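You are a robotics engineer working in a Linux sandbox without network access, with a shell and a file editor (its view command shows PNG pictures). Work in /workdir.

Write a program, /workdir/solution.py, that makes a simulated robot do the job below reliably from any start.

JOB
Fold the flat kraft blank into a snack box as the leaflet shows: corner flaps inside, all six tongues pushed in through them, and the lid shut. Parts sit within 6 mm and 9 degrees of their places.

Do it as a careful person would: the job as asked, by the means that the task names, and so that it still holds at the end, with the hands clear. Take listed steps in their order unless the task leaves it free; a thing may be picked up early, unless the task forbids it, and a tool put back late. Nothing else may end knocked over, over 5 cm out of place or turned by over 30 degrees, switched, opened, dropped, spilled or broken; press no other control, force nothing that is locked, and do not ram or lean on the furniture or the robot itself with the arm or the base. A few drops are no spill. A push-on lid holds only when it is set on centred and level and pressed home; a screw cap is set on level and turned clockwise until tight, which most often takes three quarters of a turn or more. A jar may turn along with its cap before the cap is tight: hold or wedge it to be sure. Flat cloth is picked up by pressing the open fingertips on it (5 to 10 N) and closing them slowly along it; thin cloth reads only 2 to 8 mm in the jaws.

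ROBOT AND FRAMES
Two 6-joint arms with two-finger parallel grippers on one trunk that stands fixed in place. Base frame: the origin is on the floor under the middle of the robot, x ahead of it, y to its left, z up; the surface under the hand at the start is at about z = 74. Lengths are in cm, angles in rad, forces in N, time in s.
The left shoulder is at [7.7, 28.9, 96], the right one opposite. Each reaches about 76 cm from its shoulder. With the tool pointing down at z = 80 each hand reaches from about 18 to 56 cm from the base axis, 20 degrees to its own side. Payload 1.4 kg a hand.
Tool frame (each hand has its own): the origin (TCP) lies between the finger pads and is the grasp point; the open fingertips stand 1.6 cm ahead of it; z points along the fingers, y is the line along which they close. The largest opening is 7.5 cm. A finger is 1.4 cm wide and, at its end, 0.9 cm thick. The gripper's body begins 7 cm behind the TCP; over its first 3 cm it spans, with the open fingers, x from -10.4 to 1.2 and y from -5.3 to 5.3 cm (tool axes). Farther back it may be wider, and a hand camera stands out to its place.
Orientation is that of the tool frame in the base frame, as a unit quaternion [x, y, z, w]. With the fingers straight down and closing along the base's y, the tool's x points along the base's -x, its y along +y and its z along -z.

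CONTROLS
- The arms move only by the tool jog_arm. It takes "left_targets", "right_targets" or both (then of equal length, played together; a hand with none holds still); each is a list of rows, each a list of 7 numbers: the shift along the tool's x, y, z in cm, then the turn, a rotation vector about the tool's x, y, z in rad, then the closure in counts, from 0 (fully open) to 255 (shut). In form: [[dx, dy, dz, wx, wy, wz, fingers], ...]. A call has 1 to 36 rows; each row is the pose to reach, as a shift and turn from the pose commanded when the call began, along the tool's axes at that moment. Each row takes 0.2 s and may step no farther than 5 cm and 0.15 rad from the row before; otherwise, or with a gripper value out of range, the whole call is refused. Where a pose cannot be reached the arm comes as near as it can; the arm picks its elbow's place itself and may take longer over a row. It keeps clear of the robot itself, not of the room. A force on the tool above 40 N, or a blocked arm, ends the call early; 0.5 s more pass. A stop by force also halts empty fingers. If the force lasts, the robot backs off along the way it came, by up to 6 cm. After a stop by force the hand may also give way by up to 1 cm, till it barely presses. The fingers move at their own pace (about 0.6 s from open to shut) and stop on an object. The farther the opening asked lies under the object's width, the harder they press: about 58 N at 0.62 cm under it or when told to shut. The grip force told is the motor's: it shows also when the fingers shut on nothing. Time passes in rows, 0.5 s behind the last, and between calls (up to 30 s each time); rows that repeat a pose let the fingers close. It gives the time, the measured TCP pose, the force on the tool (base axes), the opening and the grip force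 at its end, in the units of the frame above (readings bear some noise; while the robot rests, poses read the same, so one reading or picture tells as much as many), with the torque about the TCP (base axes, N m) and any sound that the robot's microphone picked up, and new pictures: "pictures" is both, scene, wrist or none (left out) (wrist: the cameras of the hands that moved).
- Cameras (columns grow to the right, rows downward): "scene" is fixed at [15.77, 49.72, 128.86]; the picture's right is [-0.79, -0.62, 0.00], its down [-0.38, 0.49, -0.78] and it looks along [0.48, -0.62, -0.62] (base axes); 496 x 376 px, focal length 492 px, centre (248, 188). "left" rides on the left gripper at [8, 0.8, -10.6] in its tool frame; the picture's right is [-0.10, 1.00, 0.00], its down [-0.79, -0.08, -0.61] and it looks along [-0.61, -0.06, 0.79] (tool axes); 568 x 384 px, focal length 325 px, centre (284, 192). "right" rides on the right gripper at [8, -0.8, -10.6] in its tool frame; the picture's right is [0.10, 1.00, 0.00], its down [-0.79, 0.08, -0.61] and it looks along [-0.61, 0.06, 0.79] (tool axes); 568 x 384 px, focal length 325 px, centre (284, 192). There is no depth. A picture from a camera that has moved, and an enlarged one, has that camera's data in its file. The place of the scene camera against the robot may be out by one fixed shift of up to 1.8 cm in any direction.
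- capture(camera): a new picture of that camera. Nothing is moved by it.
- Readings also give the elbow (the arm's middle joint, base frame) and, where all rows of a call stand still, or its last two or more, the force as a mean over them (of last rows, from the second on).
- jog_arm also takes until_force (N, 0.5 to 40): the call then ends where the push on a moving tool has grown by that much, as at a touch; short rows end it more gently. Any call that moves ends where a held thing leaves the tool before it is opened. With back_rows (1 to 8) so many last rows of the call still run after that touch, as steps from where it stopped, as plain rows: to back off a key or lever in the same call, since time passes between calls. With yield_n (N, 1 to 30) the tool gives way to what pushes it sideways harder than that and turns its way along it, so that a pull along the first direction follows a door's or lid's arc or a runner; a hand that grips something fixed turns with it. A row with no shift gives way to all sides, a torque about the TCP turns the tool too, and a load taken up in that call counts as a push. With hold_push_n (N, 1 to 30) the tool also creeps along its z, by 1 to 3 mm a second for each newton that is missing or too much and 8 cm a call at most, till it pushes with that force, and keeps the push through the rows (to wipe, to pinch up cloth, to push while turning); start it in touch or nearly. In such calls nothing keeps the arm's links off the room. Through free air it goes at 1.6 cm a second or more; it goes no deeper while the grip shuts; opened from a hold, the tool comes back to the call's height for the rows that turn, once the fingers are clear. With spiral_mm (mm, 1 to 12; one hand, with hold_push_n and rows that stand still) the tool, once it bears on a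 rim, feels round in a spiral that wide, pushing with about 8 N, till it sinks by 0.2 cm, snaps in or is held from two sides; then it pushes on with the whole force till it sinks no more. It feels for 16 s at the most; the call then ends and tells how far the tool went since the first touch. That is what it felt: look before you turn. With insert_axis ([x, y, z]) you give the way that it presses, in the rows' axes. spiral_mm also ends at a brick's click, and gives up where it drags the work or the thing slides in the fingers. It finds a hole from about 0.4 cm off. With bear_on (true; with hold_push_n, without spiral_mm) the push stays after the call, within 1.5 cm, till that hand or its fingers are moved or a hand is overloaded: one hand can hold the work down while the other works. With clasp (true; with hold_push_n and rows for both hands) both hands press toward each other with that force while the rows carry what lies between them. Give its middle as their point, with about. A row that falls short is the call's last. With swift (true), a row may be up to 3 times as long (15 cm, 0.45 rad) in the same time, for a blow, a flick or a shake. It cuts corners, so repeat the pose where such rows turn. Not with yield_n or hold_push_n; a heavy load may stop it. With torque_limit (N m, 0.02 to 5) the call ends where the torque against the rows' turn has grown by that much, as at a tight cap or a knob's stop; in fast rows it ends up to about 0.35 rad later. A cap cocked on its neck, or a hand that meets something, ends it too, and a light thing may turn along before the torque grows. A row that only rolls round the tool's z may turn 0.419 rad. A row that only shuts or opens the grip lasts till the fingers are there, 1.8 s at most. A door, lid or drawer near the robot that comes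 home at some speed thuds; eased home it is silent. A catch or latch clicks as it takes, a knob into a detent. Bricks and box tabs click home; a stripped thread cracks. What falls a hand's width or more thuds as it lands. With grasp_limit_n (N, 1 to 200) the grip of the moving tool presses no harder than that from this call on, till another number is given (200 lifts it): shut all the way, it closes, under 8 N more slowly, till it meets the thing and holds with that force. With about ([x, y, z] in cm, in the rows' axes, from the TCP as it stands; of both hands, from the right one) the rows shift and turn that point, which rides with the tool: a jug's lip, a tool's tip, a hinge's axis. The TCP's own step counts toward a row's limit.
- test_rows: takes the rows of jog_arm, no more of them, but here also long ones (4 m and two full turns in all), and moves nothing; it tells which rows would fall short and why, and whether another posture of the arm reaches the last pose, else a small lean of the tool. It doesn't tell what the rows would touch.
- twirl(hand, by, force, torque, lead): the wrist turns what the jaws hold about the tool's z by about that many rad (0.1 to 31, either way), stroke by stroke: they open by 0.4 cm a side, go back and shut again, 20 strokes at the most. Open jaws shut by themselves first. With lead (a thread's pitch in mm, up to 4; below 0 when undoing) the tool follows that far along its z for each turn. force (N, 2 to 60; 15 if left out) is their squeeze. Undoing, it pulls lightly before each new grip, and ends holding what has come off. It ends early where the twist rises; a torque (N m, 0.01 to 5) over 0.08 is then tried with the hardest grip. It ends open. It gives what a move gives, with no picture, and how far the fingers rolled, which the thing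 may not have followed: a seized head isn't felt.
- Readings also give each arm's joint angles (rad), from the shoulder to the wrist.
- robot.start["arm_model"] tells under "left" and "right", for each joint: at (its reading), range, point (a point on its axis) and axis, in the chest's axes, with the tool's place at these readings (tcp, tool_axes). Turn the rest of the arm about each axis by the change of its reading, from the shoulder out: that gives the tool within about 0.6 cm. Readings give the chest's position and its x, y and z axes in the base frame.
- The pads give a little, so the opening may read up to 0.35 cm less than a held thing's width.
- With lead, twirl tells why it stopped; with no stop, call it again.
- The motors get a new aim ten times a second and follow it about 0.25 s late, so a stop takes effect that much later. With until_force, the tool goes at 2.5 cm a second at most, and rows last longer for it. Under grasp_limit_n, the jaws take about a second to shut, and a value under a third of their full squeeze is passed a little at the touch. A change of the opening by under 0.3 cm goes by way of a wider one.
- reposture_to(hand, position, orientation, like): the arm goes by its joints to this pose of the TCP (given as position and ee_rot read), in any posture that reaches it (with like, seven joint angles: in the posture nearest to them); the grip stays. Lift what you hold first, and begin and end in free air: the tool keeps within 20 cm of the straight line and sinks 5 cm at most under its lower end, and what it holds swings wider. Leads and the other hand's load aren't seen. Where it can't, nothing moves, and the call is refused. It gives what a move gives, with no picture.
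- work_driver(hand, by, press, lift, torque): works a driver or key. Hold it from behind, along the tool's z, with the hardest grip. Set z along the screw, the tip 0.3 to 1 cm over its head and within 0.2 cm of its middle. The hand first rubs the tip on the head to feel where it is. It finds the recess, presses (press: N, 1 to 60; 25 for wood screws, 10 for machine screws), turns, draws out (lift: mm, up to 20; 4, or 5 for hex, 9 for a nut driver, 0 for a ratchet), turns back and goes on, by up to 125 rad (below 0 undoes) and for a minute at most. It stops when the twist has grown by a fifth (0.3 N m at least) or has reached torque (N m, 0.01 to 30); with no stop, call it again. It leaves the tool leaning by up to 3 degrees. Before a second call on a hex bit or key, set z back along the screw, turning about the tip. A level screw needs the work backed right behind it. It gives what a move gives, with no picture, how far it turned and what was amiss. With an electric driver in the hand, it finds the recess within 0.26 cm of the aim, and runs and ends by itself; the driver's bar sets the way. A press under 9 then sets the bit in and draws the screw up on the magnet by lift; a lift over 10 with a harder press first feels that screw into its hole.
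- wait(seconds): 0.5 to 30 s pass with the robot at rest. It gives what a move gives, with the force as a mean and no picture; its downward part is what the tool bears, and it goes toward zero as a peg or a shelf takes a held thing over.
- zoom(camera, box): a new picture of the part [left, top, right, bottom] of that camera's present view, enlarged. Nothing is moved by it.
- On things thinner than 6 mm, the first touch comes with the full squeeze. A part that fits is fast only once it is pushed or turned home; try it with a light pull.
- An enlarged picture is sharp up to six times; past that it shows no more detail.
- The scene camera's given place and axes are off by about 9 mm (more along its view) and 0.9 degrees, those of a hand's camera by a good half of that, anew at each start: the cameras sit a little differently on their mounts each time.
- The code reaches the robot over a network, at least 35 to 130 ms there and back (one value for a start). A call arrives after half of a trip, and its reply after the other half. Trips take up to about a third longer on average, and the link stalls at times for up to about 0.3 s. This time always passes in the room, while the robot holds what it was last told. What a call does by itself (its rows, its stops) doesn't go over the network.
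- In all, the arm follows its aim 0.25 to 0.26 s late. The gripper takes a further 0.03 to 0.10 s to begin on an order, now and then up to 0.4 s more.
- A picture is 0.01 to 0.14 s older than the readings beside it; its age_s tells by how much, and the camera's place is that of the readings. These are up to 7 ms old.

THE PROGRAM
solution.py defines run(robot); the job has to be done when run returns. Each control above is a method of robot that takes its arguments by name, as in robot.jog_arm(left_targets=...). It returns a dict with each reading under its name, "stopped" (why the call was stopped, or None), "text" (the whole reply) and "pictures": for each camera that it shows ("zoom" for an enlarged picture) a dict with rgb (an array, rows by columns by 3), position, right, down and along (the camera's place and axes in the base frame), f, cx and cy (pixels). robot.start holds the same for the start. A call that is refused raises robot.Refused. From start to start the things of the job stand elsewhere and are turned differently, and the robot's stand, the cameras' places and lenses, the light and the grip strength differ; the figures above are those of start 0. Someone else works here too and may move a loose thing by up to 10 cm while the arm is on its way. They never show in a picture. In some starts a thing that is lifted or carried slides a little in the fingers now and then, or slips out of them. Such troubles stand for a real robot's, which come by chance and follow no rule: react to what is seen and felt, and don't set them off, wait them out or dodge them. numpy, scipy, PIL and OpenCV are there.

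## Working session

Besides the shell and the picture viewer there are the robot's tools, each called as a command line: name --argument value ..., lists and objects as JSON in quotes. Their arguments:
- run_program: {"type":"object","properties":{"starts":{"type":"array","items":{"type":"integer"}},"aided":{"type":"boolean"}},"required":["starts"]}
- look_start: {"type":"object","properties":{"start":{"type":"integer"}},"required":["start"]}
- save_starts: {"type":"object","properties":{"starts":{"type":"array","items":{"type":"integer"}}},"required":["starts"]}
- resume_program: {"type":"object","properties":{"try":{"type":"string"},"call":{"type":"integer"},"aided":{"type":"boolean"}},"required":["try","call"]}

Start 0 reads:
time_s: 0.0
left_position: [31.63, 10.66, 98.34]
left_ee_rot: [0.0, 1.0, -0.005, 0.001]
left_force: [0.2, -0.2, -0.5]
left_moment: [-0.02, -0.01, -0.01]
left_opening: 7.49
left_gripper_force: 0.0
left_joint angles: [0.567, 0.323, 0.0, 1.436, 1.375, 1.562, 0.567]
left_elbow: [14.74, 24.27, 120.77]
right_position: [34.23, -19.6, 95.04]
right_ee_rot: [0.0, 1.0, 0.003, -0.001]
right_force: [-0.2, 0.1, -0.2]
right_moment: [-0.02, -0.01, 0.01]
right_opening: 7.51
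right_gripper_force: 0.1
right_joint angles: [0.305, 0.272, 0.0, 1.632, 1.236, 1.564, 0.305]
right_elbow: [14.88, -27.45, 121.64]
chest position: [-0.0, -0.01, 96.01]
chest axes: [[1.0, 0.0, 0.0], [0.0, 1.0, 0.0], [0.0, 0.0, 1.0]]
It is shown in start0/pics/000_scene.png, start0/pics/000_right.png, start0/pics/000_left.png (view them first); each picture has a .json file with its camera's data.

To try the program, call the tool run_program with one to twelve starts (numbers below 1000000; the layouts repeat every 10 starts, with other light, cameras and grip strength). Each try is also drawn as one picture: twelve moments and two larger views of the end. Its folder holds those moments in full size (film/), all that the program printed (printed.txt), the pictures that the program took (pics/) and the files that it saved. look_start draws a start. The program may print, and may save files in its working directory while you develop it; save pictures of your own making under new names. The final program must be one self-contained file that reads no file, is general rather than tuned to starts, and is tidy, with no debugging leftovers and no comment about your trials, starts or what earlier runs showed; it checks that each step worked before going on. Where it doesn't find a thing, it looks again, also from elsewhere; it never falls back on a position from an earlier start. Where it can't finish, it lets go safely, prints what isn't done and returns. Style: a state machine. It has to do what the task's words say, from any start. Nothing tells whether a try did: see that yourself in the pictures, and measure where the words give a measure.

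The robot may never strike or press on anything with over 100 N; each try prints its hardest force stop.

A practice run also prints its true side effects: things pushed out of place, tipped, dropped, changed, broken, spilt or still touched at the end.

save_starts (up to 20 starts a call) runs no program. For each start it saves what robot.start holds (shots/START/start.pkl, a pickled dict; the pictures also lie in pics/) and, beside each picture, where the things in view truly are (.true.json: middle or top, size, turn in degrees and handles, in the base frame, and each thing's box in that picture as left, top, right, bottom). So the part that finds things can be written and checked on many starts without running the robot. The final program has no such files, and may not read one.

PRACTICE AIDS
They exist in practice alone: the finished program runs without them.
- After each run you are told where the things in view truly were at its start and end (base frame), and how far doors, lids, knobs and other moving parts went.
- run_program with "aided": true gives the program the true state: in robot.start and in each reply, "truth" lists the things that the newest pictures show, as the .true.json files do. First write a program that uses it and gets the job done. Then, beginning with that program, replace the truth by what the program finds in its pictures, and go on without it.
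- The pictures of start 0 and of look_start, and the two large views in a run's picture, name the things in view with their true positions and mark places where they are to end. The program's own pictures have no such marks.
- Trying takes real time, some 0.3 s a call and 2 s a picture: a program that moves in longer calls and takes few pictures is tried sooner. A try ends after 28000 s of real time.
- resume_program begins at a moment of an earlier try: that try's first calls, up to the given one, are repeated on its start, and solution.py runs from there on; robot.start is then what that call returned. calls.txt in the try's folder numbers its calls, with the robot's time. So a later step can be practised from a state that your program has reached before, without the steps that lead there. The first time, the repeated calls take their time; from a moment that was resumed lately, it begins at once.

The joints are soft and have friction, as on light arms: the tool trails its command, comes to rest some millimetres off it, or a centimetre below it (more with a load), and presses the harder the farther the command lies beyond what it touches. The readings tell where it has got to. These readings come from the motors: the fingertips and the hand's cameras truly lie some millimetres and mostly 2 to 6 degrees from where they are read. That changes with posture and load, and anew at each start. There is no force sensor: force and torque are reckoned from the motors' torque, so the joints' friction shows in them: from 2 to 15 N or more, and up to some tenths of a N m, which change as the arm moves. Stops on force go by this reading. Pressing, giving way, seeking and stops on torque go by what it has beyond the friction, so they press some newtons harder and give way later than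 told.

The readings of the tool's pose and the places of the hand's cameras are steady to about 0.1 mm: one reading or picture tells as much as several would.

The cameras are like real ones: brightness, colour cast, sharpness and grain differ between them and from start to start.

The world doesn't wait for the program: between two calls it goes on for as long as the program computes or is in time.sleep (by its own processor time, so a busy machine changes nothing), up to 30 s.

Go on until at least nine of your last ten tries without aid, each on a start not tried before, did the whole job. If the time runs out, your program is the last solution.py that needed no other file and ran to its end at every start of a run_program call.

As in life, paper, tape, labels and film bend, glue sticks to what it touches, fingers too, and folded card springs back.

```bash
cd /workdir && ls -laR . | head -60 && cat start0/pics/*.json
```

```text
.:
total 16
drwxr-xr-x  4 agent agent 4096 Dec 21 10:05 .
drwxr-xr-x 22 root  root  4096 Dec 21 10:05 ..
drwxr-xr-x  2 agent agent 4096 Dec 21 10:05 pics
drwxr-xr-x  3 agent agent 4096 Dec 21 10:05 start0

./pics:
total 8
drwxr-xr-x 2 agent agent 4096 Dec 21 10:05 .
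drwxr-xr-x 4 agent agent 4096 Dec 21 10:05 ..

./start0:
total 12
drwxr-xr-x 3 agent agent 4096 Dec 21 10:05 .
drwxr-xr-x 4 agent agent 4096 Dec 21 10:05 ..
drwxr-xr-x 2 agent agent 4096 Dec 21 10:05 pics

./start0/pics:
total 908
drwxr-xr-x 2 agent agent   4096 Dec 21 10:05 .
drwxr-xr-x 3 agent agent   4096 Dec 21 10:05 ..
-rw-r--r-- 1 agent agent    196 Jan  1  1970 000_left.json
-rw-r--r-- 1 agent agent 310501 Jan  1  1970 000_left.png
-rw-r--r-- 1 agent agent    194 Jan  1  1970 000_right.json
-rw-r--r-- 1 agent agent 277870 Jan  1  1970 000_right.png
-rw-r--r-- 1 agent agent    197 Jan  1  1970 000_scene.json
-rw-r--r-- 1 agent agent 316335 Jan  1  1970 000_scene.png
{"position": [23.69, 11.61, 109.02], "right": [0.0979, 0.9951, -0.011], "down": [0.786, -0.0704, 0.6141], "along": [0.6104, -0.0688, -0.7891], "f": 324.6, "cx": 284.0, "cy": 192.0, "age_s": 0.138}{"position": [26.23, -20.4, 105.66], "right": [-0.0978, 0.9952, 0.007], "down": [0.7883, 0.0731, 0.6109], "along": [0.6074, 0.0653, -0.7917], "f": 324.6, "cx": 284.0, "cy": 192.0, "age_s": 0.14}{"position": [15.77, 49.72, 128.86], "right": [-0.7874, -0.6164, 0.0], "down": [-0.3822, 0.4883, -0.7845], "along": [0.4836, -0.6177, -0.6201], "f": 492.2, "cx": 248.0, "cy": 188.0, "age_s": 0.107}
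```

View /workdir/start0/pics/000_scene.png

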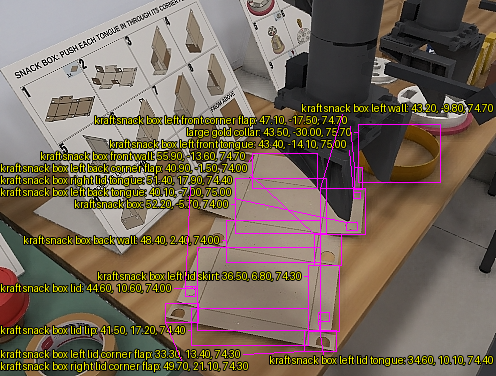

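View /workdir/start0/pics/000_right.png

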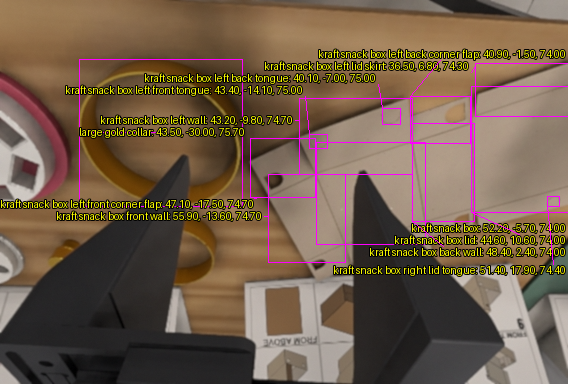

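View /workdir/start0/pics/000_left.png

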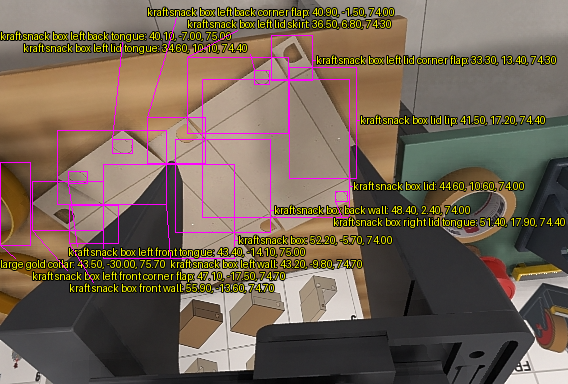

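save_starts --starts '[0,1,2,3,4,5,6,7,8,9,10,11,12,13,14,15,16,17,18,19]'

```text
shots/0: start.pkl, pics/000_scene.true.json, pics/000_right.true.json, pics/000_left.true.json
shots/1: start.pkl, pics/000_scene.true.json, pics/000_right.true.json, pics/000_left.true.json
shots/2: start.pkl, pics/000_scene.true.json, pics/000_right.true.json, pics/000_left.true.json
shots/3: start.pkl, pics/000_scene.true.json, pics/000_right.true.json, pics/000_left.true.json
shots/4: start.pkl, pics/000_scene.true.json, pics/000_right.true.json, pics/000_left.true.json
shots/5: start.pkl, pics/000_scene.true.json, pics/000_right.true.json, pics/000_left.true.json
shots/6: start.pkl, pics/000_scene.true.json, pics/000_right.true.json, pics/000_left.true.json
shots/7: start.pkl, pics/000_scene.true.json, pics/000_right.true.json, pics/000_left.true.json
shots/8: start.pkl, pics/000_scene.true.json, pics/000_right.true.json, pics/000_left.true.json
shots/9: start.pkl, pics/000_scene.true.json, pics/000_right.true.json, pics/000_left.true.json
shots/10: start.pkl, pics/000_scene.true.json, pics/000_right.true.json, pics/000_left.true.json
shots/11: start.pkl, pics/000_scene.true.json, pics/000_right.true.json, pics/000_left.true.json
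shots/12: start.pkl, pics/000_scene.true.json, pics/000_right.true.json, pics/000_left.true.json
shots/13: start.pkl, pics/000_scene.true.json, pics/000_right.true.json, pics/000_left.true.json
shots/14: start.pkl, pics/000_scene.true.json, pics/000_right.true.json, pics/000_left.true.json
shots/15: start.pkl, pics/000_scene.true.json, pics/000_right.true.json, pics/000_left.true.json
shots/16: start.pkl, pics/000_scene.true.json, pics/000_right.true.json, pics/000_left.true.json
shots/17: start.pkl, pics/000_scene.true.json, pics/000_right.true.json, pics/000_left.true.json
shots/18: start.pkl, pics/000_scene.true.json, pics/000_right.true.json, pics/000_left.true.json
shots/19: start.pkl, pics/000_scene.true.json, pics/000_right.true.json, pics/000_left.true.json
```

```bash
cd /workdir && nproc && free -g && python3 -V && pip list 2>/dev/null | head -50
```

```text
2
               total        used        free      shared  buff/cache   available
Mem:               3           0           3           0           0           3
Swap:              0           0           0
Python 3.13.15
```

```bash
cd /workdir && ls shots/0 shots/0/pics && cat shots/0/pics/000_scene.true.json && python3 -c "
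import pickle
s=pickle.load(open('shots/0/start.pkl','rb'))
for k,v in s.items():
    if k=='pictures':
        for c,p in v.items(): print(c,{a:(b.shape if hasattr(b,'shape') and b.ndim>1 else b) for a,b in p.items()})
    else: print(k,v)
import numpy, scipy, cv2, PIL
print(numpy.__version__, scipy.__version__, cv2.__version__, PIL.__version__)
"; python3 -c "import matplotlib; print(matplotlib.__version__)"; python3 -c "import mujoco"; which gcc g++ cc
```

```text
shots/0:
pics
start.pkl

shots/0/pics:
000_left.json
000_left.png
000_left.true.json
000_right.json
000_right.png
000_right.true.json
000_scene.json
000_scene.png
000_scene.true.json
{"time_s": 0.0, "things": [{"name": "kraft snack box", "centre": [52.2, -5.7, 74.0], "size": [13.8, 11.4, 0.1], "yaw": 25.0, "tilt": 0, "foot_top_z": [74.0, 74.1], "box": [235, 178, 326, 233]}, {"name": "kraft snack box left front tongue", "centre": [43.4, -14.1, 75.0], "moves": "turns", "axis": [0.42, -0.91, 0.0], "pivot": [42.7, -14.4, 75.2], "now": -0.0, "shut_open": [65.0, 0.0], "box": [353, 192, 360, 198]}, {"name": "large gold collar", "centre": [43.5, -30.0, 75.7], "size": [15.3, 15.3, 3.4], "yaw": -90.0, "tilt": 0, "foot_top_z": [74.0, 77.4], "box": [358, 124, 440, 182]}, {"name": "kraft snack box left lid tongue", "centre": [34.6, 10.1, 74.4], "moves": "turns", "axis": [0.42, -0.91, 0.0], "pivot": [34.1, 9.9, 74.5], "now": -0.0, "shut_open": [36.0, 0.0], "box": [318, 312, 329, 321]}, {"name": "kraft snack box left lid corner flap", "centre": [33.3, 13.4, 74.3], "handles": [[32.4, 12.6, 74.3]], "moves": "turns", "axis": [-0.41, 0.89, 0.21], "pivot": [34.7, 14.2, 74.4], "now": -0.0, "shut_open": [90.0, 0.0], "box": [304, 330, 336, 351]}, {"name": "kraft snack box left front corner flap", "centre": [47.1, -17.5, 74.7], "handles":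 [[45.9, -19.4, 74.9]], "moves": "turns", "axis": [-0.41, 0.89, -0.21], "pivot": [49.8, -16.5, 74.7], "now": -0.0, "shut_open": [90.0, 0.0], "box": [354, 167, 362, 189]}, {"name": "kraft snack box left back tongue", "centre": [40.1, -7.0, 75.0], "moves": "turns", "axis": [0.42, -0.91, 0.0], "pivot": [39.4, -7.3, 75.2], "now": -0.0, "shut_open": [65.0, 0.0], "box": [346, 222, 357, 230]}, {"name": "kraft snack box left wall", "centre": [43.2, -9.8, 74.7], "moves": "turns", "axis": [-0.42, 0.91, 0.0], "pivot": [45.9, -8.6, 74.0], "now": 12.0, "shut_open": [90.0, 0.0], "box": [320, 188, 365, 234]}, {"name": "kraft snack box left lid skirt", "centre": [36.5, 6.8, 74.3], "moves": "turns", "axis": [-0.42, 0.91, 0.0], "pivot": [37.7, 7.6, 74.0], "now": 12.0, "shut_open": [90.0, 0.0], "box": [308, 265, 339, 331]}, {"name": "kraft snack box lid lip", "centre": [41.5, 17.2, 74.4], "moves": "turns", "axis": [0.91, 0.42, 0.0], "pivot": [42.1, 16.0, 74.0], "now": 12.0, "shut_open": [90.0, 0.0], "box": [191, 308, 308, 345]}, {"name": "kraft snack box lid", "centre": [44.6, 10.6, 74.0], "moves": "turns", "axis": [0.91, 0.42, 0.0], "pivot": [47.1, 5.3, 74.0], "now": -0.0, "shut_open": [90.0, 0.0], "box": [197, 247, 320, 330]}, {"name": "kraft snack box left back corner flap", "centre": [40.9, -1.5, 74.0], "handles": [[40.4, -2.5, 74.0]], "moves": "turns", "axis": [-0.42, 0.91, 0.0], "pivot": [42.3, -0.5, 74.0], "now": 0.0, "shut_open": [90.0, 0.0], "box": [314, 234, 341, 265]}, {"name": "kraft snack box front wall", "centre": [55.9, -13.6, 74.7], "moves": "turns", "axis": [-0.91, -0.42, 0.0], "pivot": [54.6, -10.8, 74.0], "now": 12.0, "shut_open": [90.0, 0.0], "box": [252, 153, 317, 188]}, {"name": "kraft snack box back wall", "centre": [48.4, 2.4, 74.0], "moves": "turns", "axis": [0.91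, 0.42, 0.0], "pivot": [49.8, -0.5, 74.0], "now": -0.0, "shut_open": [90.0, 0.0], "box": [226, 220, 320, 262]}, {"name": "kraft snack box right lid corner flap", "centre": [49.7, 21.1, 74.3], "handles": [[50.7, 21.6, 74.4]], "moves": "turns", "axis": [0.41, -0.89, -0.21], "pivot": [48.2, 20.4, 74.4], "now": -0.0, "shut_open": [90.0, 0.0], "box": [165, 303, 198, 322]}, {"name": "kraft snack box right lid tongue", "centre": [51.4, 17.9, 74.4], "moves": "turns", "axis": [-0.42, 0.91, 0.0], "pivot": [51.9, 18.1, 74.5], "now": -0.0, "shut_open": [36.0, 0.0], "box": [185, 286, 195, 296]}]}stopped None
text time_s: 0.0
left_position: [31.63, 10.66, 98.34]
left_ee_rot: [0.0, 1.0, -0.005, 0.001]
left_force: [0.2, -0.2, -0.5]
left_moment: [-0.02, -0.01, -0.01]
left_opening: 7.49
left_gripper_force: 0.0
left_joint angles: [0.567, 0.323, 0.0, 1.436, 1.375, 1.562, 0.567]
left_elbow: [14.74, 24.27, 120.77]
right_position: [34.23, -19.6, 95.04]
right_ee_rot: [0.0, 1.0, 0.003, -0.001]
right_force: [-0.2, 0.1, -0.2]
right_moment: [-0.02, -0.01, 0.01]
right_opening: 7.51
right_gripper_force: 0.1
right_joint angles: [0.305, 0.272, 0.0, 1.632, 1.236, 1.564, 0.305]
right_elbow: [14.88, -27.45, 121.64]
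chest position: [-0.0, -0.01, 96.01]
chest axes: [[1.0, 0.0, 0.0], [0.0, 1.0, 0.0], [0.0, 0.0, 1.0]]
time_s 0.0
left_position [31.63, 10.66, 98.34]
left_ee_rot [0.0, 1.0, -0.005, 0.001]
left_force [0.2, -0.2, -0.5]
left_moment [-0.02, -0.01, -0.01]
left_opening 7.49
left_gripper_force 0.0
left_joint angles [0.567, 0.323, 0.0, 1.436, 1.375, 1.562, 0.567]
left_elbow [14.74, 24.27, 120.77]
right_position [34.23, -19.6, 95.04]
right_ee_rot [0.0, 1.0, 0.003, -0.001]
right_force [-0.2, 0.1, -0.2]
right_moment [-0.02, -0.01, 0.01]
right_opening 7.51
right_gripper_force 0.1
right_joint angles [0.305, 0.272, 0.0, 1.632, 1.236, 1.564, 0.305]
right_elbow [14.88, -27.45, 121.64]
chest position [-0.0, -0.01, 96.01]
chest axes [[1.0, 0.0, 0.0], [0.0, 1.0, 0.0], [0.0, 0.0, 1.0]]
scene {'position': array([ 15.77,  49.72, 128.86]), 'right': array([-0.7874, -0.6164,  0.    ]), 'down': array([-0.3822,  0.4883, -0.7845]), 'along': array([ 0.4836, -0.6177, -0.6201]), 'f': 492.2, 'cx': 248.0, 'cy': 188.0, 'age_s': 0.107, 'rgb': (376, 496, 3)}
right {'position': array([ 26.23, -20.4 , 105.66]), 'right': array([-0.0978,  0.9952,  0.007 ]), 'down': array([0.7883, 0.0731, 0.6109]), 'along': array([ 0.6074,  0.0653, -0.7917]), 'f': 324.6, 'cx': 284.0, 'cy': 192.0, 'age_s': 0.14, 'rgb': (384, 568, 3)}
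left {'position': array([ 23.69,  11.61, 109.02]), 'right': array([ 0.0979,  0.9951, -0.011 ]), 'down': array([ 0.786 , -0.0704,  0.6141]), 'along': array([ 0.6104, -0.0688, -0.7891]), 'f': 324.6, 'cx': 284.0, 'cy': 192.0, 'age_s': 0.138, 'rgb': (384, 568, 3)}
arm_model {'left': {'at': [0.56793, 0.32219, 0.0, 1.43571, 1.37549, 1.56277, 0.56723], 'range': [[-2.58309, 3.01942], [-1.53589, 2.05949], [0.0, 0.0], [0.03491, 3.05433], [-1.53589, 1.53589], [0.03491, 3.10669], [-2.05949, 2.05949]], 'point': [[6.0, 30.0, -4.09], [7.68, 28.92, 0.0], [7.68, 28.92, 0.0], [14.73, 24.43, 25.04], [35.96, 10.88, 26.38], [39.35, 8.72, 19.01], [36.02, 10.81, 15.45]], 'axis': [[0.0, 0.0, -1.0], [0.5379, 0.843, 0.0], [0.0, 0.0, 0.0], [0.5379, 0.843, 0.0], [0.5379, 0.843, 0.0], [0.843, -0.5379, 0.0081], [-0.0025, 0.0112, 0.9999]], 'slides': [False, False, False, False, False, False, False], 'tcp': [31.66, 10.66, 2.34], 'tool_axes': [[-1.0, 0.0008, -0.0025], [0.0008, 0.9999, -0.0112], [0.0025, -0.0112, -0.9999]]}, 'right': {'at': [0.30561, 0.27314, 0.0, 1.63206, 1.23587, 1.56399, 0.30543], 'range': [[-2.58309, 3.01942], [-1.53589, 2.05949], [0.0, 0.0], [0.03491, 3.05433], [-1.53589, 1.53589], [0.03491, 3.10669], [-2.05949, 2.05949]], 'point': [[6.0, -30.0, -4.09], [7.91, -29.4, 0.0], [7.91, -29.4, 0.0], [14.7, -27.25, 25.42], [38.65, -19.7, 23.05], [42.42, -18.51, 15.65], [38.65, -19.68, 12.12]], 'axis': [[0.0, 0.0, 1.0], [-0.3008, 0.9537, 0.0], [0.0, 0.0, 0.0], [-0.3008, 0.9537, 0.0], [-0.3008, 0.9537, 0.0], [-0.9537, -0.3008, -0.0007], [-0.0014, 0.0066, -1.0]], 'slides': [False, False, False, False, False, False, False], 'tcp': [34.23, -19.59, -0.97], 'tool_axes': [[-1.0, 0.0, 0.0014], [0.0, 1.0, 0.0066], [-0.0014, 0.0066, -1.0]]}}
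2.3.5 1.16.1 4.12.0 12.3.0Traceback (most recent call last):
  File "<string>", line 1, in <module>
    import matplotlib; print(matplotlib.__version__)
    ^^^^^^^^^^^^^^^^^
ModuleNotFoundError: No module named 'matplotlib'
which: no gcc in (/usr/local/sbin:/usr/local/bin:/usr/sbin:/usr/bin:/sbin:/bin)
which: no g++ in (/usr/local/sbin:/usr/local/bin:/usr/sbin:/usr/bin:/sbin:/bin)
which: no cc in (/usr/local/sbin:/usr/local/bin:/usr/sbin:/usr/bin:/sbin:/bin)
```

```bash
cd /workdir && python3 -c "
from PIL import Image
W=Image.new('RGB',(496*4,376*3))
for i in range(10):
    W.paste(Image.open(f'shots/{i}/pics/000_scene.png'),(496*(i%4),376*(i//4)))
W.save('/tmp/m.png')
"
```

```text
(no output)
```

View /tmp/m.png

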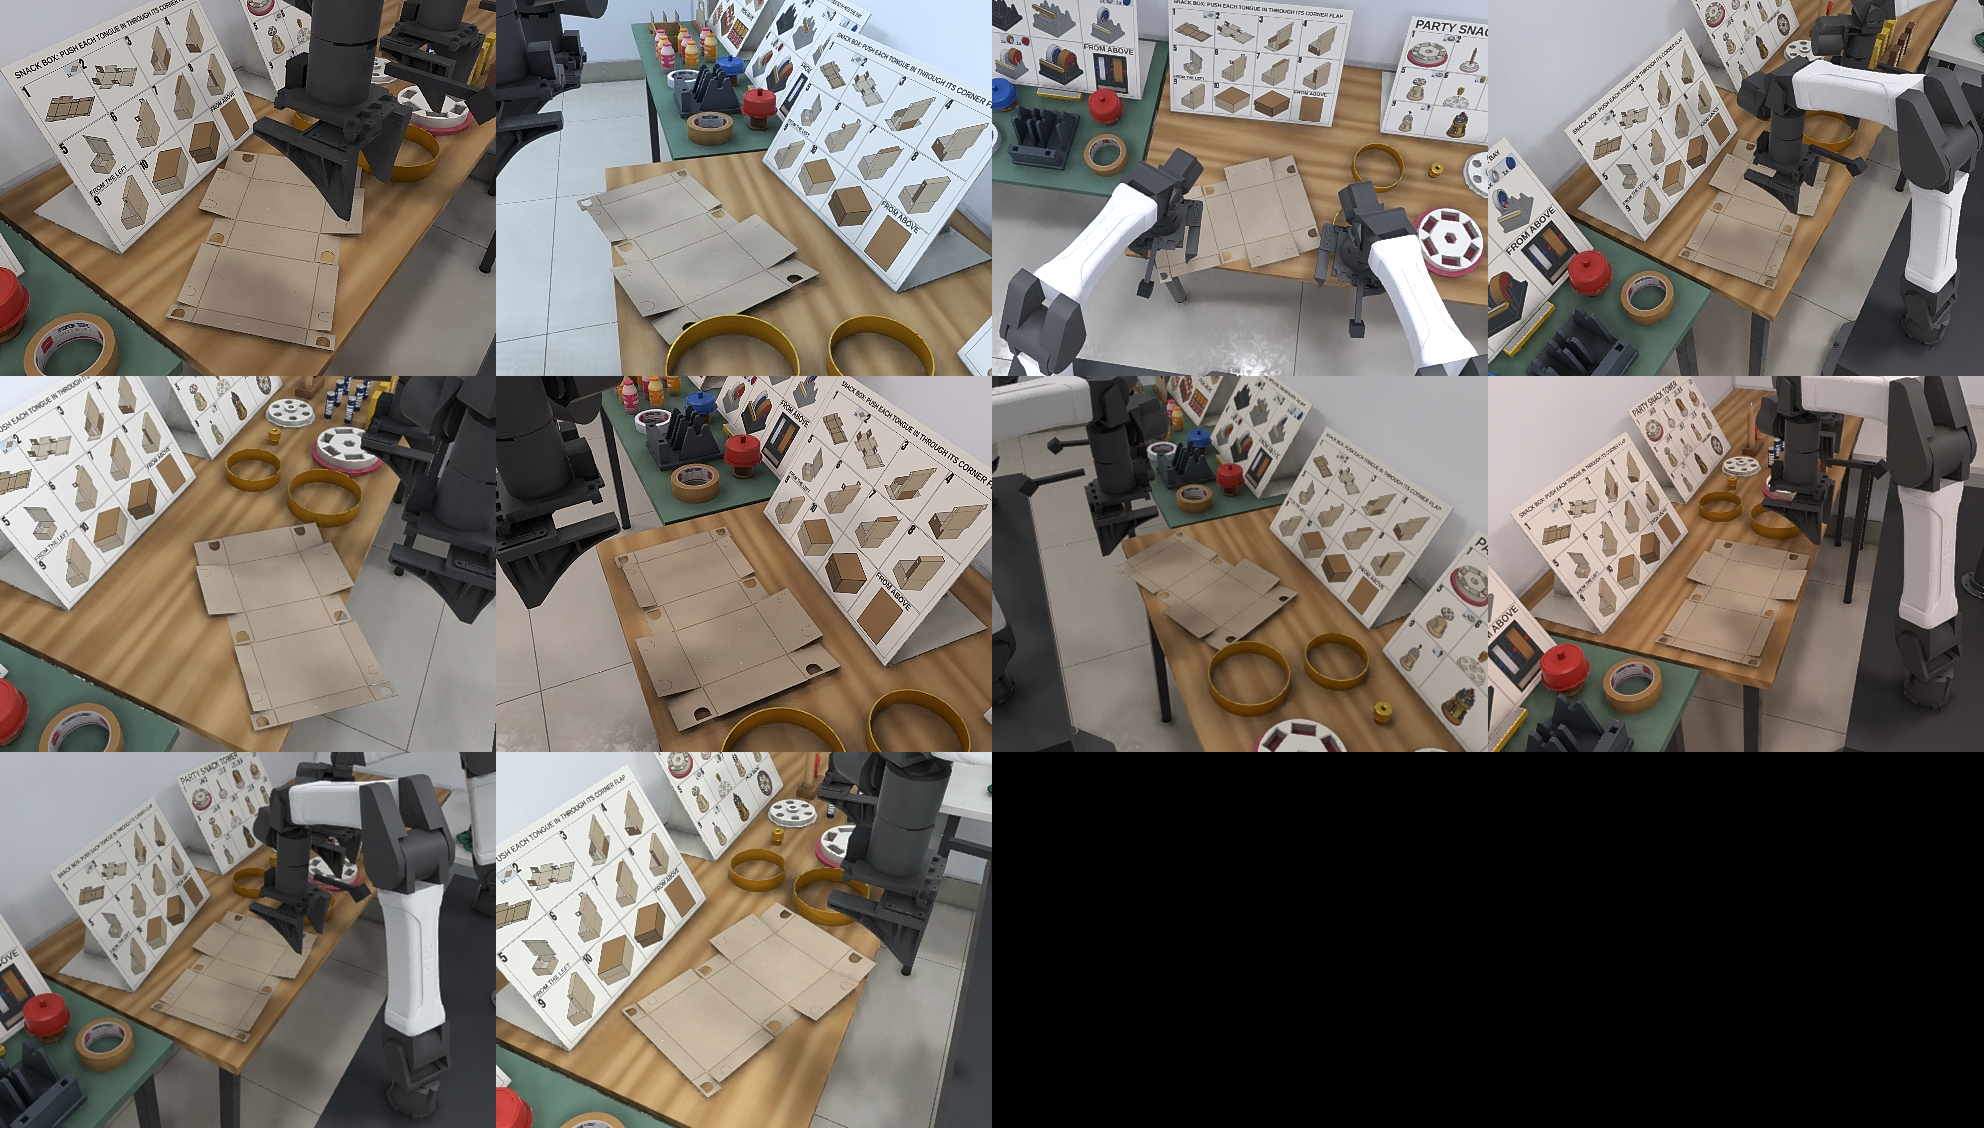

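```bash
cd /workdir && python3 -c "
import json,glob,pickle
for i in range(20):
    T={}
    for c in ['scene','left','right']:
        for t in json.load(open(f'shots/{i}/pics/000_{c}.true.json'))['things']:
            T[t['name']]=t
    s=pickle.load(open(f'shots/{i}/start.pkl','rb'))
    b=T.get('kraft snack box')
    print(i,b['centre'],b['size'],b['yaw'],[ (k,v['centre'],v['size']) for k,v in T.items() if 'kraft' not in k], s['left_position'],s['right_position'],s['chest position'], s['pictures']['scene']['position'], s['pictures']['scene']['f'], s['pictures']['left']['f'])
    if i in (4,5):
        for k,v in sorted(T.items()):
            if 'kraft' in k: print('    ',{a:b for a,b in v.items() if a!='box'})
"; python3 -c "import mujoco; print(mujoco.__version__)"
```

```text
0 [52.2, -5.7, 74.0] [13.8, 11.4, 0.1] 25.0 [('large gold collar', [43.5, -30.0, 75.7], [15.3, 15.3, 3.4])] [31.63, 10.66, 98.34] [34.23, -19.6, 95.04] [-0.0, -0.01, 96.01] [ 15.77  49.72 128.86] 492.2 324.6
1 [54.8, -3.7, 74.0] [13.8, 11.4, 0.1] 19.0 [('large gold collar', [53.5, -25.0, 75.7], [15.3, 15.3, 3.4])] [31.09, 12.15, 95.1] [30.28, -14.03, 100.37] [-0.01, 0.01, 96.02] [ 42.96 -63.56 125.99] 516.5 324.6
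2 [55.7, -0.2, 74.0] [13.8, 11.4, 0.1] 23.0 [('large gold collar', [53.5, -25.0, 75.7], [15.3, 15.3, 3.4])] [36.16, 16.11, 95.18] [35.23, -17.72, 95.15] [-0.0, 0.0, 95.98] [ 12.07  -2.66 192.52] 516.5 324.6
3 [48.0, 4.8, 74.0] [13.8, 11.4, 0.1] 7.0 [('large gold collar', [43.5, -20.0, 75.7], [15.3, 15.3, 3.4])] [33.79, 20.32, 95.02] [32.38, -7.65, 95.03] [-0.0, 0.01, 96.0] [ 14.02  79.58 166.72] 516.5 324.6
4 [54.1, -5.1, 74.0] [13.8, 11.4, 0.1] 41.0 [('large gold collar', [53.5, -30.0, 75.7], [15.3, 15.3, 3.4])] [26.16, 8.59, 100.83] [35.47, -17.4, 95.15] [0.03, -0.01, 96.0] [ 34.79  50.21 140.52] 490.3 324.6
     {'name': 'kraft snack box', 'centre': [54.1, -5.1, 74.0], 'size': [13.8, 11.4, 0.1], 'yaw': 41.0, 'tilt': 0, 'foot_top_z': [74.0, 74.1]}
     {'name': 'kraft snack box back wall', 'centre': [48.3, 1.6, 74.0], 'moves': 'turns', 'axis': [0.76, 0.65, 0.0], 'pivot': [50.4, -0.8, 74.0], 'now': -0.0, 'shut_open': [90.0, 0.0]}
     {'name': 'kraft snack box front wall', 'centre': [59.8, -11.8, 74.7], 'moves': 'turns', 'axis': [-0.76, -0.65, 0.0], 'pivot': [57.8, -9.5, 74.0], 'now': 11.8, 'shut_open': [90.0, 0.0]}
     {'name': 'kraft snack box left back corner flap', 'centre': [42.1, -4.2, 74.0], 'handles': [[41.9, -5.3, 74.0]], 'moves': 'turns', 'axis': [-0.65, 0.76, 0.0], 'pivot': [43.2, -2.8, 74.0], 'now': 0.0, 'shut_open': [90.0, 0.0]}
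     {'name': 'kraft snack box left back tongue', 'centre': [42.8, -9.7, 75.0], 'moves': 'turns', 'axis': [0.65, -0.76, 0.0], 'pivot': [42.2, -10.2, 75.2], 'now': -0.0, 'shut_open': [65.0, 0.0]}
     {'name': 'kraft snack box left front corner flap', 'centre': [52.4, -17.9, 74.7], 'handles': [[51.8, -20.0, 74.9]], 'moves': 'turns', 'axis': [-0.64, 0.74, -0.21], 'pivot': [54.7, -16.2, 74.7], 'now': -0.0, 'shut_open': [90.0, 0.0]}
     {'name': 'kraft snack box left front tongue', 'centre': [47.9, -15.6, 75.0], 'moves': 'turns', 'axis': [0.65, -0.76, 0.0], 'pivot': [47.3, -16.1, 75.2], 'now': -0.0, 'shut_open': [65.0, 0.0]}
     {'name': 'kraft snack box left lid corner flap', 'centre': [30.7, 8.1, 74.3], 'handles': [[30.1, 7.1, 74.3]], 'moves': 'turns', 'axis': [-0.64, 0.74, 0.21], 'pivot': [32.0, 9.3, 74.4], 'now': -0.0, 'shut_open': [90.0, 0.0]}
     {'name': 'kraft snack box left lid skirt', 'centre': [35.6, 2.6, 74.3], 'moves': 'turns', 'axis': [-0.65, 0.76, 0.0], 'pivot': [36.6, 3.7, 74.0], 'now': 12.0, 'shut_open': [90.0, 0.0]}
     {'name': 'kraft snack box left lid tongue', 'centre': [32.9, 5.3, 74.4], 'moves': 'turns', 'axis': [0.65, -0.76, 0.0], 'pivot': [32.5, 4.9, 74.5], 'now': -0.0, 'shut_open': [36.0, 0.0]}
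     {'name': 'kraft snack box left wall', 'centre': [46.6, -11.6, 74.7], 'moves': 'turns', 'axis': [-0.65, 0.76, 0.0], 'pivot': [48.9, -9.6, 74.0], 'now': 11.9, 'shut_open': [90.0, 0.0]}
     {'name': 'kraft snack box lid', 'centre': [42.4, 8.5, 74.0], 'moves': 'turns', 'axis': [0.76, 0.65, 0.0], 'pivot': [46.2, 4.0, 74.0], 'now': -0.0, 'shut_open': [90.0, 0.0]}
     {'name': 'kraft snack box lid lip', 'centre': [37.6, 14.0, 74.4], 'moves': 'turns', 'axis': [0.76, 0.65, 0.0], 'pivot': [38.5, 13.0, 74.0], 'now': 12.0, 'shut_open': [90.0, 0.0]}
     {'name': 'kraft snack box right lid corner flap', 'centre': [44.5, 19.9, 74.3], 'handles': [[45.3, 20.7, 74.4]], 'moves': 'turns', 'axis': [0.64, -0.74, -0.21], 'pivot': [43.2, 18.9, 74.4], 'now': -0.0, 'shut_open': [90.0, 0.0]}
     {'name': 'kraft snack box right lid tongue', 'centre': [47.0, 17.3, 74.4], 'moves': 'turns', 'axis': [-0.65, 0.76, 0.0], 'pivot': [47.4, 17.7, 74.5], 'now': -0.0, 'shut_open': [36.0, 0.0]}
5 [50.4, -12.8, 74.0] [13.8, 11.4, 0.1] 2.0 [('large gold collar', [48.5, -35.0, 75.7], [15.3, 15.3, 3.4])] [27.37, 2.19, 95.13] [27.35, -19.15, 102.12] [-0.01, 0.0, 96.01] [ 32.89 -60.35 135.67] 516.5 324.6
     {'name': 'kraft snack box', 'centre': [50.4, -12.8, 74.0], 'size': [13.8, 11.4, 0.1], 'yaw': 2.0, 'tilt': 0, 'foot_top_z': [74.0, 74.1]}
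     {'name': 'kraft snack box back wall', 'centre': [50.0, -3.9, 74.0], 'moves': 'turns', 'axis': [1.0, 0.04, 0.0], 'pivot': [50.2, -7.1, 74.0], 'now': -0.0, 'shut_open': [90.0, 0.0]}
     {'name': 'kraft snack box front wall', 'centre': [50.7, -21.5, 74.7], 'moves': 'turns', 'axis': [-1.0, -0.04, 0.0], 'pivot': [50.6, -18.5, 74.0], 'now': 12.0, 'shut_open': [90.0, 0.0]}
     {'name': 'kraft snack box left back corner flap', 'centre': [41.6, -4.6, 74.0], 'handles': [[40.7, -5.3, 74.0]], 'moves': 'turns', 'axis': [-0.04, 1.0, 0.0], 'pivot': [43.3, -4.2, 74.0], 'now': 0.0, 'shut_open': [90.0, 0.0]}
     {'name': 'kraft snack box left back tongue', 'centre': [38.7, -9.3, 75.0], 'moves': 'turns', 'axis': [0.04, -1.0, 0.0], 'pivot': [38.0, -9.3, 75.2], 'now': -0.0, 'shut_open': [65.0, 0.0]}
     {'name': 'kraft snack box left front corner flap', 'centre': [41.1, -21.7, 74.7], 'handles': [[39.3, -23.0, 74.9]], 'moves': 'turns', 'axis': [-0.04, 0.98, -0.21], 'pivot': [44.0, -21.8, 74.7], 'now': -0.0, 'shut_open': [90.0, 0.0]}
     {'name': 'kraft snack box left front tongue', 'centre': [39.0, -17.1, 75.0], 'moves': 'turns', 'axis': [0.04, -1.0, 0.0], 'pivot': [38.3, -17.1, 75.2], 'now': -0.0, 'shut_open': [65.0, 0.0]}
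     {'name': 'kraft snack box left lid corner flap', 'centre': [40.3, 12.1, 74.3], 'handles': [[39.2, 11.7, 74.3]], 'moves': 'turns', 'axis': [-0.04, 0.98, 0.21], 'pivot': [42.0, 12.3, 74.4], 'now': -0.0, 'shut_open': [90.0, 0.0]}
     {'name': 'kraft snack box left lid skirt', 'centre': [40.8, 4.8, 74.3], 'moves': 'turns', 'axis': [-0.04, 1.0, 0.0], 'pivot': [42.2, 5.1, 74.0], 'now': 12.0, 'shut_open': [90.0, 0.0]}
     {'name': 'kraft snack box left lid tongue', 'centre': [40.3, 8.6, 74.4], 'moves': 'turns', 'axis': [0.04, -1.0, 0.0], 'pivot': [39.8, 8.5, 74.5], 'now': -0.0, 'shut_open': [36.0, 0.0]}
     {'name': 'kraft snack box left wall', 'centre': [40.5, -13.1, 74.7], 'moves': 'turns', 'axis': [-0.04, 1.0, 0.0], 'pivot': [43.5, -13.0, 74.0], 'now': 12.0, 'shut_open': [90.0, 0.0]}
     {'name': 'kraft snack box lid', 'centre': [49.7, 5.2, 74.0], 'moves': 'turns', 'axis': [1.0, 0.04, 0.0], 'pivot': [49.9, -0.7, 74.0], 'now': -0.0, 'shut_open': [90.0, 0.0]}
     {'name': 'kraft snack box lid lip', 'centre': [49.4, 12.5, 74.4], 'moves': 'turns', 'axis': [1.0, 0.04, 0.0], 'pivot': [49.5, 11.1, 74.0], 'now': 12.0, 'shut_open': [90.0, 0.0]}
     {'name': 'kraft snack box right back corner flap', 'centre': [58.5, -3.9, 74.0], 'handles': [[59.4, -3.5, 74.0]], 'moves': 'turns', 'axis': [0.04, -1.0, 0.0], 'pivot': [56.8, -3.6, 74.0], 'now': 0.0, 'shut_open': [90.0, 0.0]}
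     {'name': 'kraft snack box right lid skirt', 'centre': [58.6, 5.5, 74.3], 'moves': 'turns', 'axis': [0.04, -1.0, 0.0], 'pivot': [57.2, 5.6, 74.0], 'now': 12.0, 'shut_open': [90.0, 0.0]}
6 [52.7, -11.2, 74.0] [13.8, 11.4, 0.1] 24.0 [] [32.58, 7.25, 95.16] [28.17, -17.92, 102.45] [0.01, -0.01, 96.01] [ 22.22 -92.99 154.74] 516.5 324.6
7 [44.6, -4.2, 74.0] [13.8, 11.4, 0.1] -1.0 [('large gold collar', [43.5, -30.0, 75.7], [15.3, 15.3, 3.4])] [26.1, 8.82, 99.98] [28.95, -16.67, 102.21] [-0.01, 0.0, 96.01] [ 15.18  89.75 148.57] 516.5 324.6
8 [51.2, -1.0, 74.0] [13.8, 11.4, 0.1] 6.0 [('large gold collar', [48.5, -25.0, 75.7], [15.3, 15.3, 3.4])] [31.34, 11.72, 95.07] [35.95, -16.33, 95.04] [-0.03, 0.0, 96.0] [  4.61  81.75 150.7 ] 516.5 324.6
9 [45.8, -3.4, 74.0] [13.8, 11.4, 0.1] -21.0 [('large gold collar', [43.5, -25.0, 75.7], [15.3, 15.3, 3.4]), ('tower base', [44.5, -44.5, 75.7], [17.0, 17.0, 3.4]), ('small gold collar', [61.0, -27.5, 75.5], [12.3, 12.3, 3.0])] [25.52, 10.33, 100.76] [36.74, -23.53, 95.02] [-0.0, 0.0, 95.99] [ 23.06  55.33 139.62] 496.9 324.6
10 [52.2, -5.7, 74.0] [13.8, 11.4, 0.1] 25.0 [('large gold collar', [43.5, -30.0, 75.7], [15.3, 15.3, 3.4])] [32.79, 7.03, 95.11] [35.78, -16.58, 95.04] [-0.0, 0.0, 96.01] [ 27.39 -58.46 133.02] 516.5 324.6
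11 [54.8, -3.7, 74.0] [13.8, 11.4, 0.1] 19.0 [] [32.6, 8.24, 95.09] [28.72, -17.01, 101.98] [0.02, -0.0, 96.0] [ 47.85 -63.15 128.8 ] 516.5 324.6
12 [55.7, -0.2, 74.0] [13.8, 11.4, 0.1] 23.0 [('large gold collar', [53.5, -25.0, 75.7], [15.3, 15.3, 3.4])] [30.49, 13.88, 101.93] [36.15, -15.63, 95.17] [-0.02, 0.02, 96.01] [ 37.38  58.87 137.62] 459.6 324.6
13 [48.0, 4.8, 74.0] [13.8, 11.4, 0.1] 7.0 [] [35.87, 16.46, 95.09] [26.09, -7.49, 97.9] [0.01, 0.02, 96.01] [ 18.14  54.86 141.29] 516.5 324.6
14 [54.1, -5.1, 74.0] [13.8, 11.4, 0.1] 41.0 [('large gold collar', [53.5, -30.0, 75.7], [15.3, 15.3, 3.4])] [32.19, 9.73, 95.17] [34.24, -19.66, 95.11] [-0.01, 0.01, 96.0] [ 23.04 -99.52 144.58] 516.5 324.6
15 [50.4, -12.8, 74.0] [13.8, 11.4, 0.1] 2.0 [('large gold collar', [48.5, -35.0, 75.7], [15.3, 15.3, 3.4])] [32.46, 7.76, 95.14] [32.94, -21.61, 95.04] [-0.0, 0.0, 96.0] [  5.  -94.1 200.7] 516.5 324.6
16 [52.7, -11.2, 74.0] [13.8, 11.4, 0.1] 24.0 [('large gold collar', [48.5, -35.0, 75.7], [15.3, 15.3, 3.4])] [32.83, 7.17, 95.14] [32.31, -22.66, 97.38] [0.01, -0.02, 96.02] [ 12.83 -86.31 158.09] 516.5 324.6
17 [44.6, -4.2, 74.0] [13.8, 11.4, 0.1] -1.0 [('large gold collar', [43.5, -30.0, 75.7], [15.3, 15.3, 3.4])] [26.41, 7.08, 99.02] [35.01, -18.28, 95.13] [0.02, 0.02, 96.0] [ -6.73  81.71 144.73] 516.5 324.6
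18 [51.2, -1.0, 74.0] [13.8, 11.4, 0.1] 6.0 [('large gold collar', [48.5, -25.0, 75.7], [15.3, 15.3, 3.4])] [30.27, 14.62, 98.05] [31.76, -10.63, 95.02] [0.0, -0.02, 95.98] [ 16.54  67.23 111.97] 484.6 324.6
19 [45.8, -3.4, 74.0] [13.8, 11.4, 0.1] -21.0 [('large gold collar', [43.5, -25.0, 75.7], [15.3, 15.3, 3.4]), ('tower base', [44.5, -44.5, 75.7], [17.0, 17.0, 3.4]), ('small gold collar', [61.0, -27.5, 75.5], [12.3, 12.3, 3.0])] [26.21, 7.59, 101.17] [36.79, -21.34, 95.04] [0.01, -0.01, 96.01] [ 14.25  74.4  168.72] 516.5 324.6
3.10.0
```

```bash
cd /workdir && cat > solution.py <<'EOF'
import numpy as np
def run(robot):
    print([m for m in dir(robot) if not m.startswith('_')])
    for box in [(270,20,496,290),(300,25,400,110),(380,50,496,160),(270,90,390,210),(350,130,496,290),(80,160,330,350),(80,165,170,235),(170,160,250,225),(250,235,330,300),(105,255,205,340)]:
        r=robot.zoom(camera='scene',box=list(box))
        p=r['pictures']['zoom']
        print({k:(v.shape if k=='rgb' else v) for k,v in p.items()})
    print(r)
EOF
```

```text
(no output)
```

run_program --starts '[1]' --aided true

```text
start 1: the program ran to its end; ended at 1 s after 10 calls; force stops 0; side effects: none; picture: runs/002_start1/film.png
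truly, at the start (base frame, cm): kraft snack box middle [54.8, -3.7, 74.0], turned 19.0 degrees; kraft snack box left lid tongue middle [39.0, 13.8, 74.4], turned to -0.0 degrees (shut 36.0, open 0.0); kraft snack box left lid corner flap middle [38.0, 17.2, 74.3], turned to -0.0 degrees (shut 90.0, open 0.0); kraft snack box left lid skirt middle [40.5, 10.4, 74.3], turned to 12.0 degrees (shut 90.0, open 0.0); kraft snack box lid lip middle [46.6, 20.2, 74.4], turned to 12.0 degrees (shut 90.0, open 0.0); kraft snack box left back corner flap middle [44.1, 1.6, 74.0], turned to 0.0 degrees (shut 90.0, open 0.0); kraft snack box lid middle [49.0, 13.3, 74.0], turned to -0.0 degrees (shut 90.0, open 0.0); kraft snack box left back tongue middle [42.6, -3.8, 75.0], turned to -0.0 degrees (shut 65.0, open 0.0); kraft snack box left front tongue middle [45.2, -11.1, 75.0], turned to -0.0 degrees (shut 65.0, open 0.0); kraft snack box back wall middle [51.9, 4.7, 74.0], turned to -0.0 degrees (shut 90.0, open 0.0); kraft snack box left wall middle [45.5, -6.9, 74.7], turned to 12.0 degrees (shut 90.0, open 0.0); kraft snack box left front corner flap middle [48.5, -15.0, 74.7], turned to -0.0 degrees (shut 90.0, open 0.0); kraft snack box right lid corner flap middle [55.2, 23.1, 74.3], turned to -0.0 degrees (shut 90.0, open 0.0); kraft snack box right lid tongue middle [56.5, 19.8, 74.4], turned to -0.0 degrees (shut 36.0, open 0.0); kraft snack box right lid skirt middle [57.4, 16.2, 74.3], turned to 12.0 degrees (shut 90.0, open 0.0); large gold collar middle [53.5, -25.0, 75.7], turned -90.0 degrees
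truly, at the end (base frame, cm): kraft snack box middle [54.8, -3.7, 74.0], turned 19.0 degrees; kraft snack box left lid tongue middle [39.0, 13.8, 74.4], turned to -0.0 degrees (shut 36.0, open 0.0); kraft snack box left lid corner flap middle [38.0, 17.2, 74.3], turned to -0.0 degrees (shut 90.0, open 0.0); kraft snack box left lid skirt middle [40.5, 10.4, 74.3], turned to 12.0 degrees (shut 90.0, open 0.0); kraft snack box lid lip middle [46.6, 20.2, 74.4], turned to 12.0 degrees (shut 90.0, open 0.0); kraft snack box left back corner flap middle [44.1, 1.6, 74.0], turned to 0.0 degrees (shut 90.0, open 0.0); kraft snack box lid middle [49.0, 13.3, 74.0], turned to -0.0 degrees (shut 90.0, open 0.0); kraft snack box left back tongue middle [42.6, -3.8, 75.0], turned to -0.0 degrees (shut 65.0, open 0.0); kraft snack box left front tongue middle [45.2, -11.1, 75.0], turned to -0.0 degrees (shut 65.0, open 0.0); kraft snack box back wall middle [51.9, 4.7, 74.0], turned to -0.0 degrees (shut 90.0, open 0.0); kraft snack box left wall middle [45.5, -6.9, 74.7], turned to 12.0 degrees (shut 90.0, open 0.0); kraft snack box left front corner flap middle [48.5, -15.0, 74.7], turned to -0.0 degrees (shut 90.0, open 0.0); kraft snack box right lid corner flap middle [55.2, 23.1, 74.3], turned to -0.0 degrees (shut 90.0, open 0.0); kraft snack box right lid tongue middle [56.5, 19.8, 74.4], turned to -0.0 degrees (shut 36.0, open 0.0); kraft snack box right lid skirt middle [57.4, 16.2, 74.3], turned to 12.0 degrees (shut 90.0, open 0.0); large gold collar middle [53.5, -25.0, 75.7], turned -90.0 degrees
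truly, parts that move: kraft snack box left lid tongue turns from 36 (shut) to 0 (open) degrees: -0 at the start, -0 to -0 on the way, -0 at the end; kraft snack box left lid corner flap turns from 90 (shut) to 0 (open) degrees: -0 at the start, -0 to -0 on the way, -0 at the end; kraft snack box left lid skirt turns from 90 (shut) to 0 (open) degrees: 12 at the start, 12 to 12 on the way, 12 at the end; kraft snack box lid lip turns from 90 (shut) to 0 (open) degrees: 12 at the start, 12 to 12 on the way, 12 at the end; kraft snack box left back corner flap turns from 90 (shut) to 0 (open) degrees: 0 at the start, 0 to 0 on the way, 0 at the end; kraft snack box lid turns from 90 (shut) to 0 (open) degrees: -0 at the start, -0 to -0 on the way, -0 at the end; kraft snack box left back tongue turns from 65 (shut) to 0 (open) degrees: -0 at the start, -0 to -0 on the way, -0 at the end; kraft snack box left front tongue turns from 65 (shut) to 0 (open) degrees: -0 at the start, -0 to -0 on the way, -0 at the end
'shut_open': [90.0, 0.0]}, {'name': 'kraft snack box left wall', 'centre': [45.5, -6.9, 74.7], 'moves': 'turns', 'axis': [-0.33, 0.95, 0.0], 'pivot': [48.3, -5.9, 74.0], 'now': 12.0, 'shut_open': [90.0, 0.0]}, {'name': 'kraft snack box left front corner flap', 'centre': [48.5, -15.0, 74.7], 'handles': [[47.2, -16.7, 74.9]], 'moves': 'turns', 'axis': [-0.32, 0.92, -0.21], 'pivot': [51.3, -14.2, 74.7], 'now': -0.0, 'shut_open': [90.0, 0.0]}, {'name': 'kraft snack box right lid corner flap', 'centre': [55.2, 23.1, 74.3], 'handles': [[56.2, 23.6, 74.4]], 'moves': 'turns', 'axis': [0.32, -0.92, -0.21], 'pivot': [53.6, 22.7, 74.4], 'now': -0.0, 'shut_open': [90.0, 0.0]}, {'name': 'kraft snack box right lid tongue', 'centre': [56.5, 19.8, 74.4], 'moves': 'turns', 'axis':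 [-0.33, 0.95, 0.0], 'pivot': [57.0, 20.0, 74.5], 'now': -0.0, 'shut_open': [36.0, 0.0]}, {'name': 'kraft snack box right lid skirt', 'centre': [57.4, 16.2, 74.3], 'moves': 'turns', 'axis': [0.33, -0.95, 0.0], 'pivot': [56.0, 15.9, 74.0], 'now': 12.0, 'shut_open': [90.0, 0.0]}, {'name': 'large gold collar', 'centre': [53.5, -25.0, 75.7], 'size': [15.3, 15.3, 3.4], 'yaw': -90.0, 'tilt': 0, 'foot_top_z': [74.0, 77.4]}], 'pictures': {'zoom': {'position': array([ 42.96, -63.56, 125.99]), 'right': array([ 0.9678, -0.2519,  0.    ]), 'down': array([-0.1326, -0.5095, -0.8502]), 'along': array([ 0.2142,  0.8228, -0.5265]), 'f': 2284.9, 'cx': 659.4, 'cy': -296.4, 'age_s': 0.079, 'rgb': array([[[184, 196, 202],
        [183, 195, 202],
        [185, 196, 203],
        ...,
        [155, 155, 150],
        [155, 155, 150],
        [154, 154, 148]],

       [[183, 194, 201],
        [183, 194, 201],
        [183, 194, 201],
        ...,
        [157, 156, 151],
        [156, 155, 150],
        [155, 154, 149]],

       [[182, 194, 201],
        [182, 194, 201],
        [183, 194, 201],
        ...,
        [158, 157, 152],
        [157, 156, 151],
        [157, 155, 151]],

       ...,

       [[179, 191, 199],
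        [178, 190, 198],
        [180, 192, 200],
        ...,
        [ 22,  18,  12],
        [ 24,  21,  16],
        [ 26,  21,  18]],

       [[179, 191, 199],
        [179, 191, 199],
        [179, 192, 199],
        ...,
        [ 22,  19,  15],
        [ 23,  20,  15],
        [ 26,  22,  18]],

       [[177, 189, 198],
        [177, 190, 197],
        [179, 191, 198],
        ...,
        [ 20,  18,  14],
        [ 23,  21,  16],
        [ 23,  21,  16]]], shape=(376, 496, 3), dtype=uint8)}}}
```

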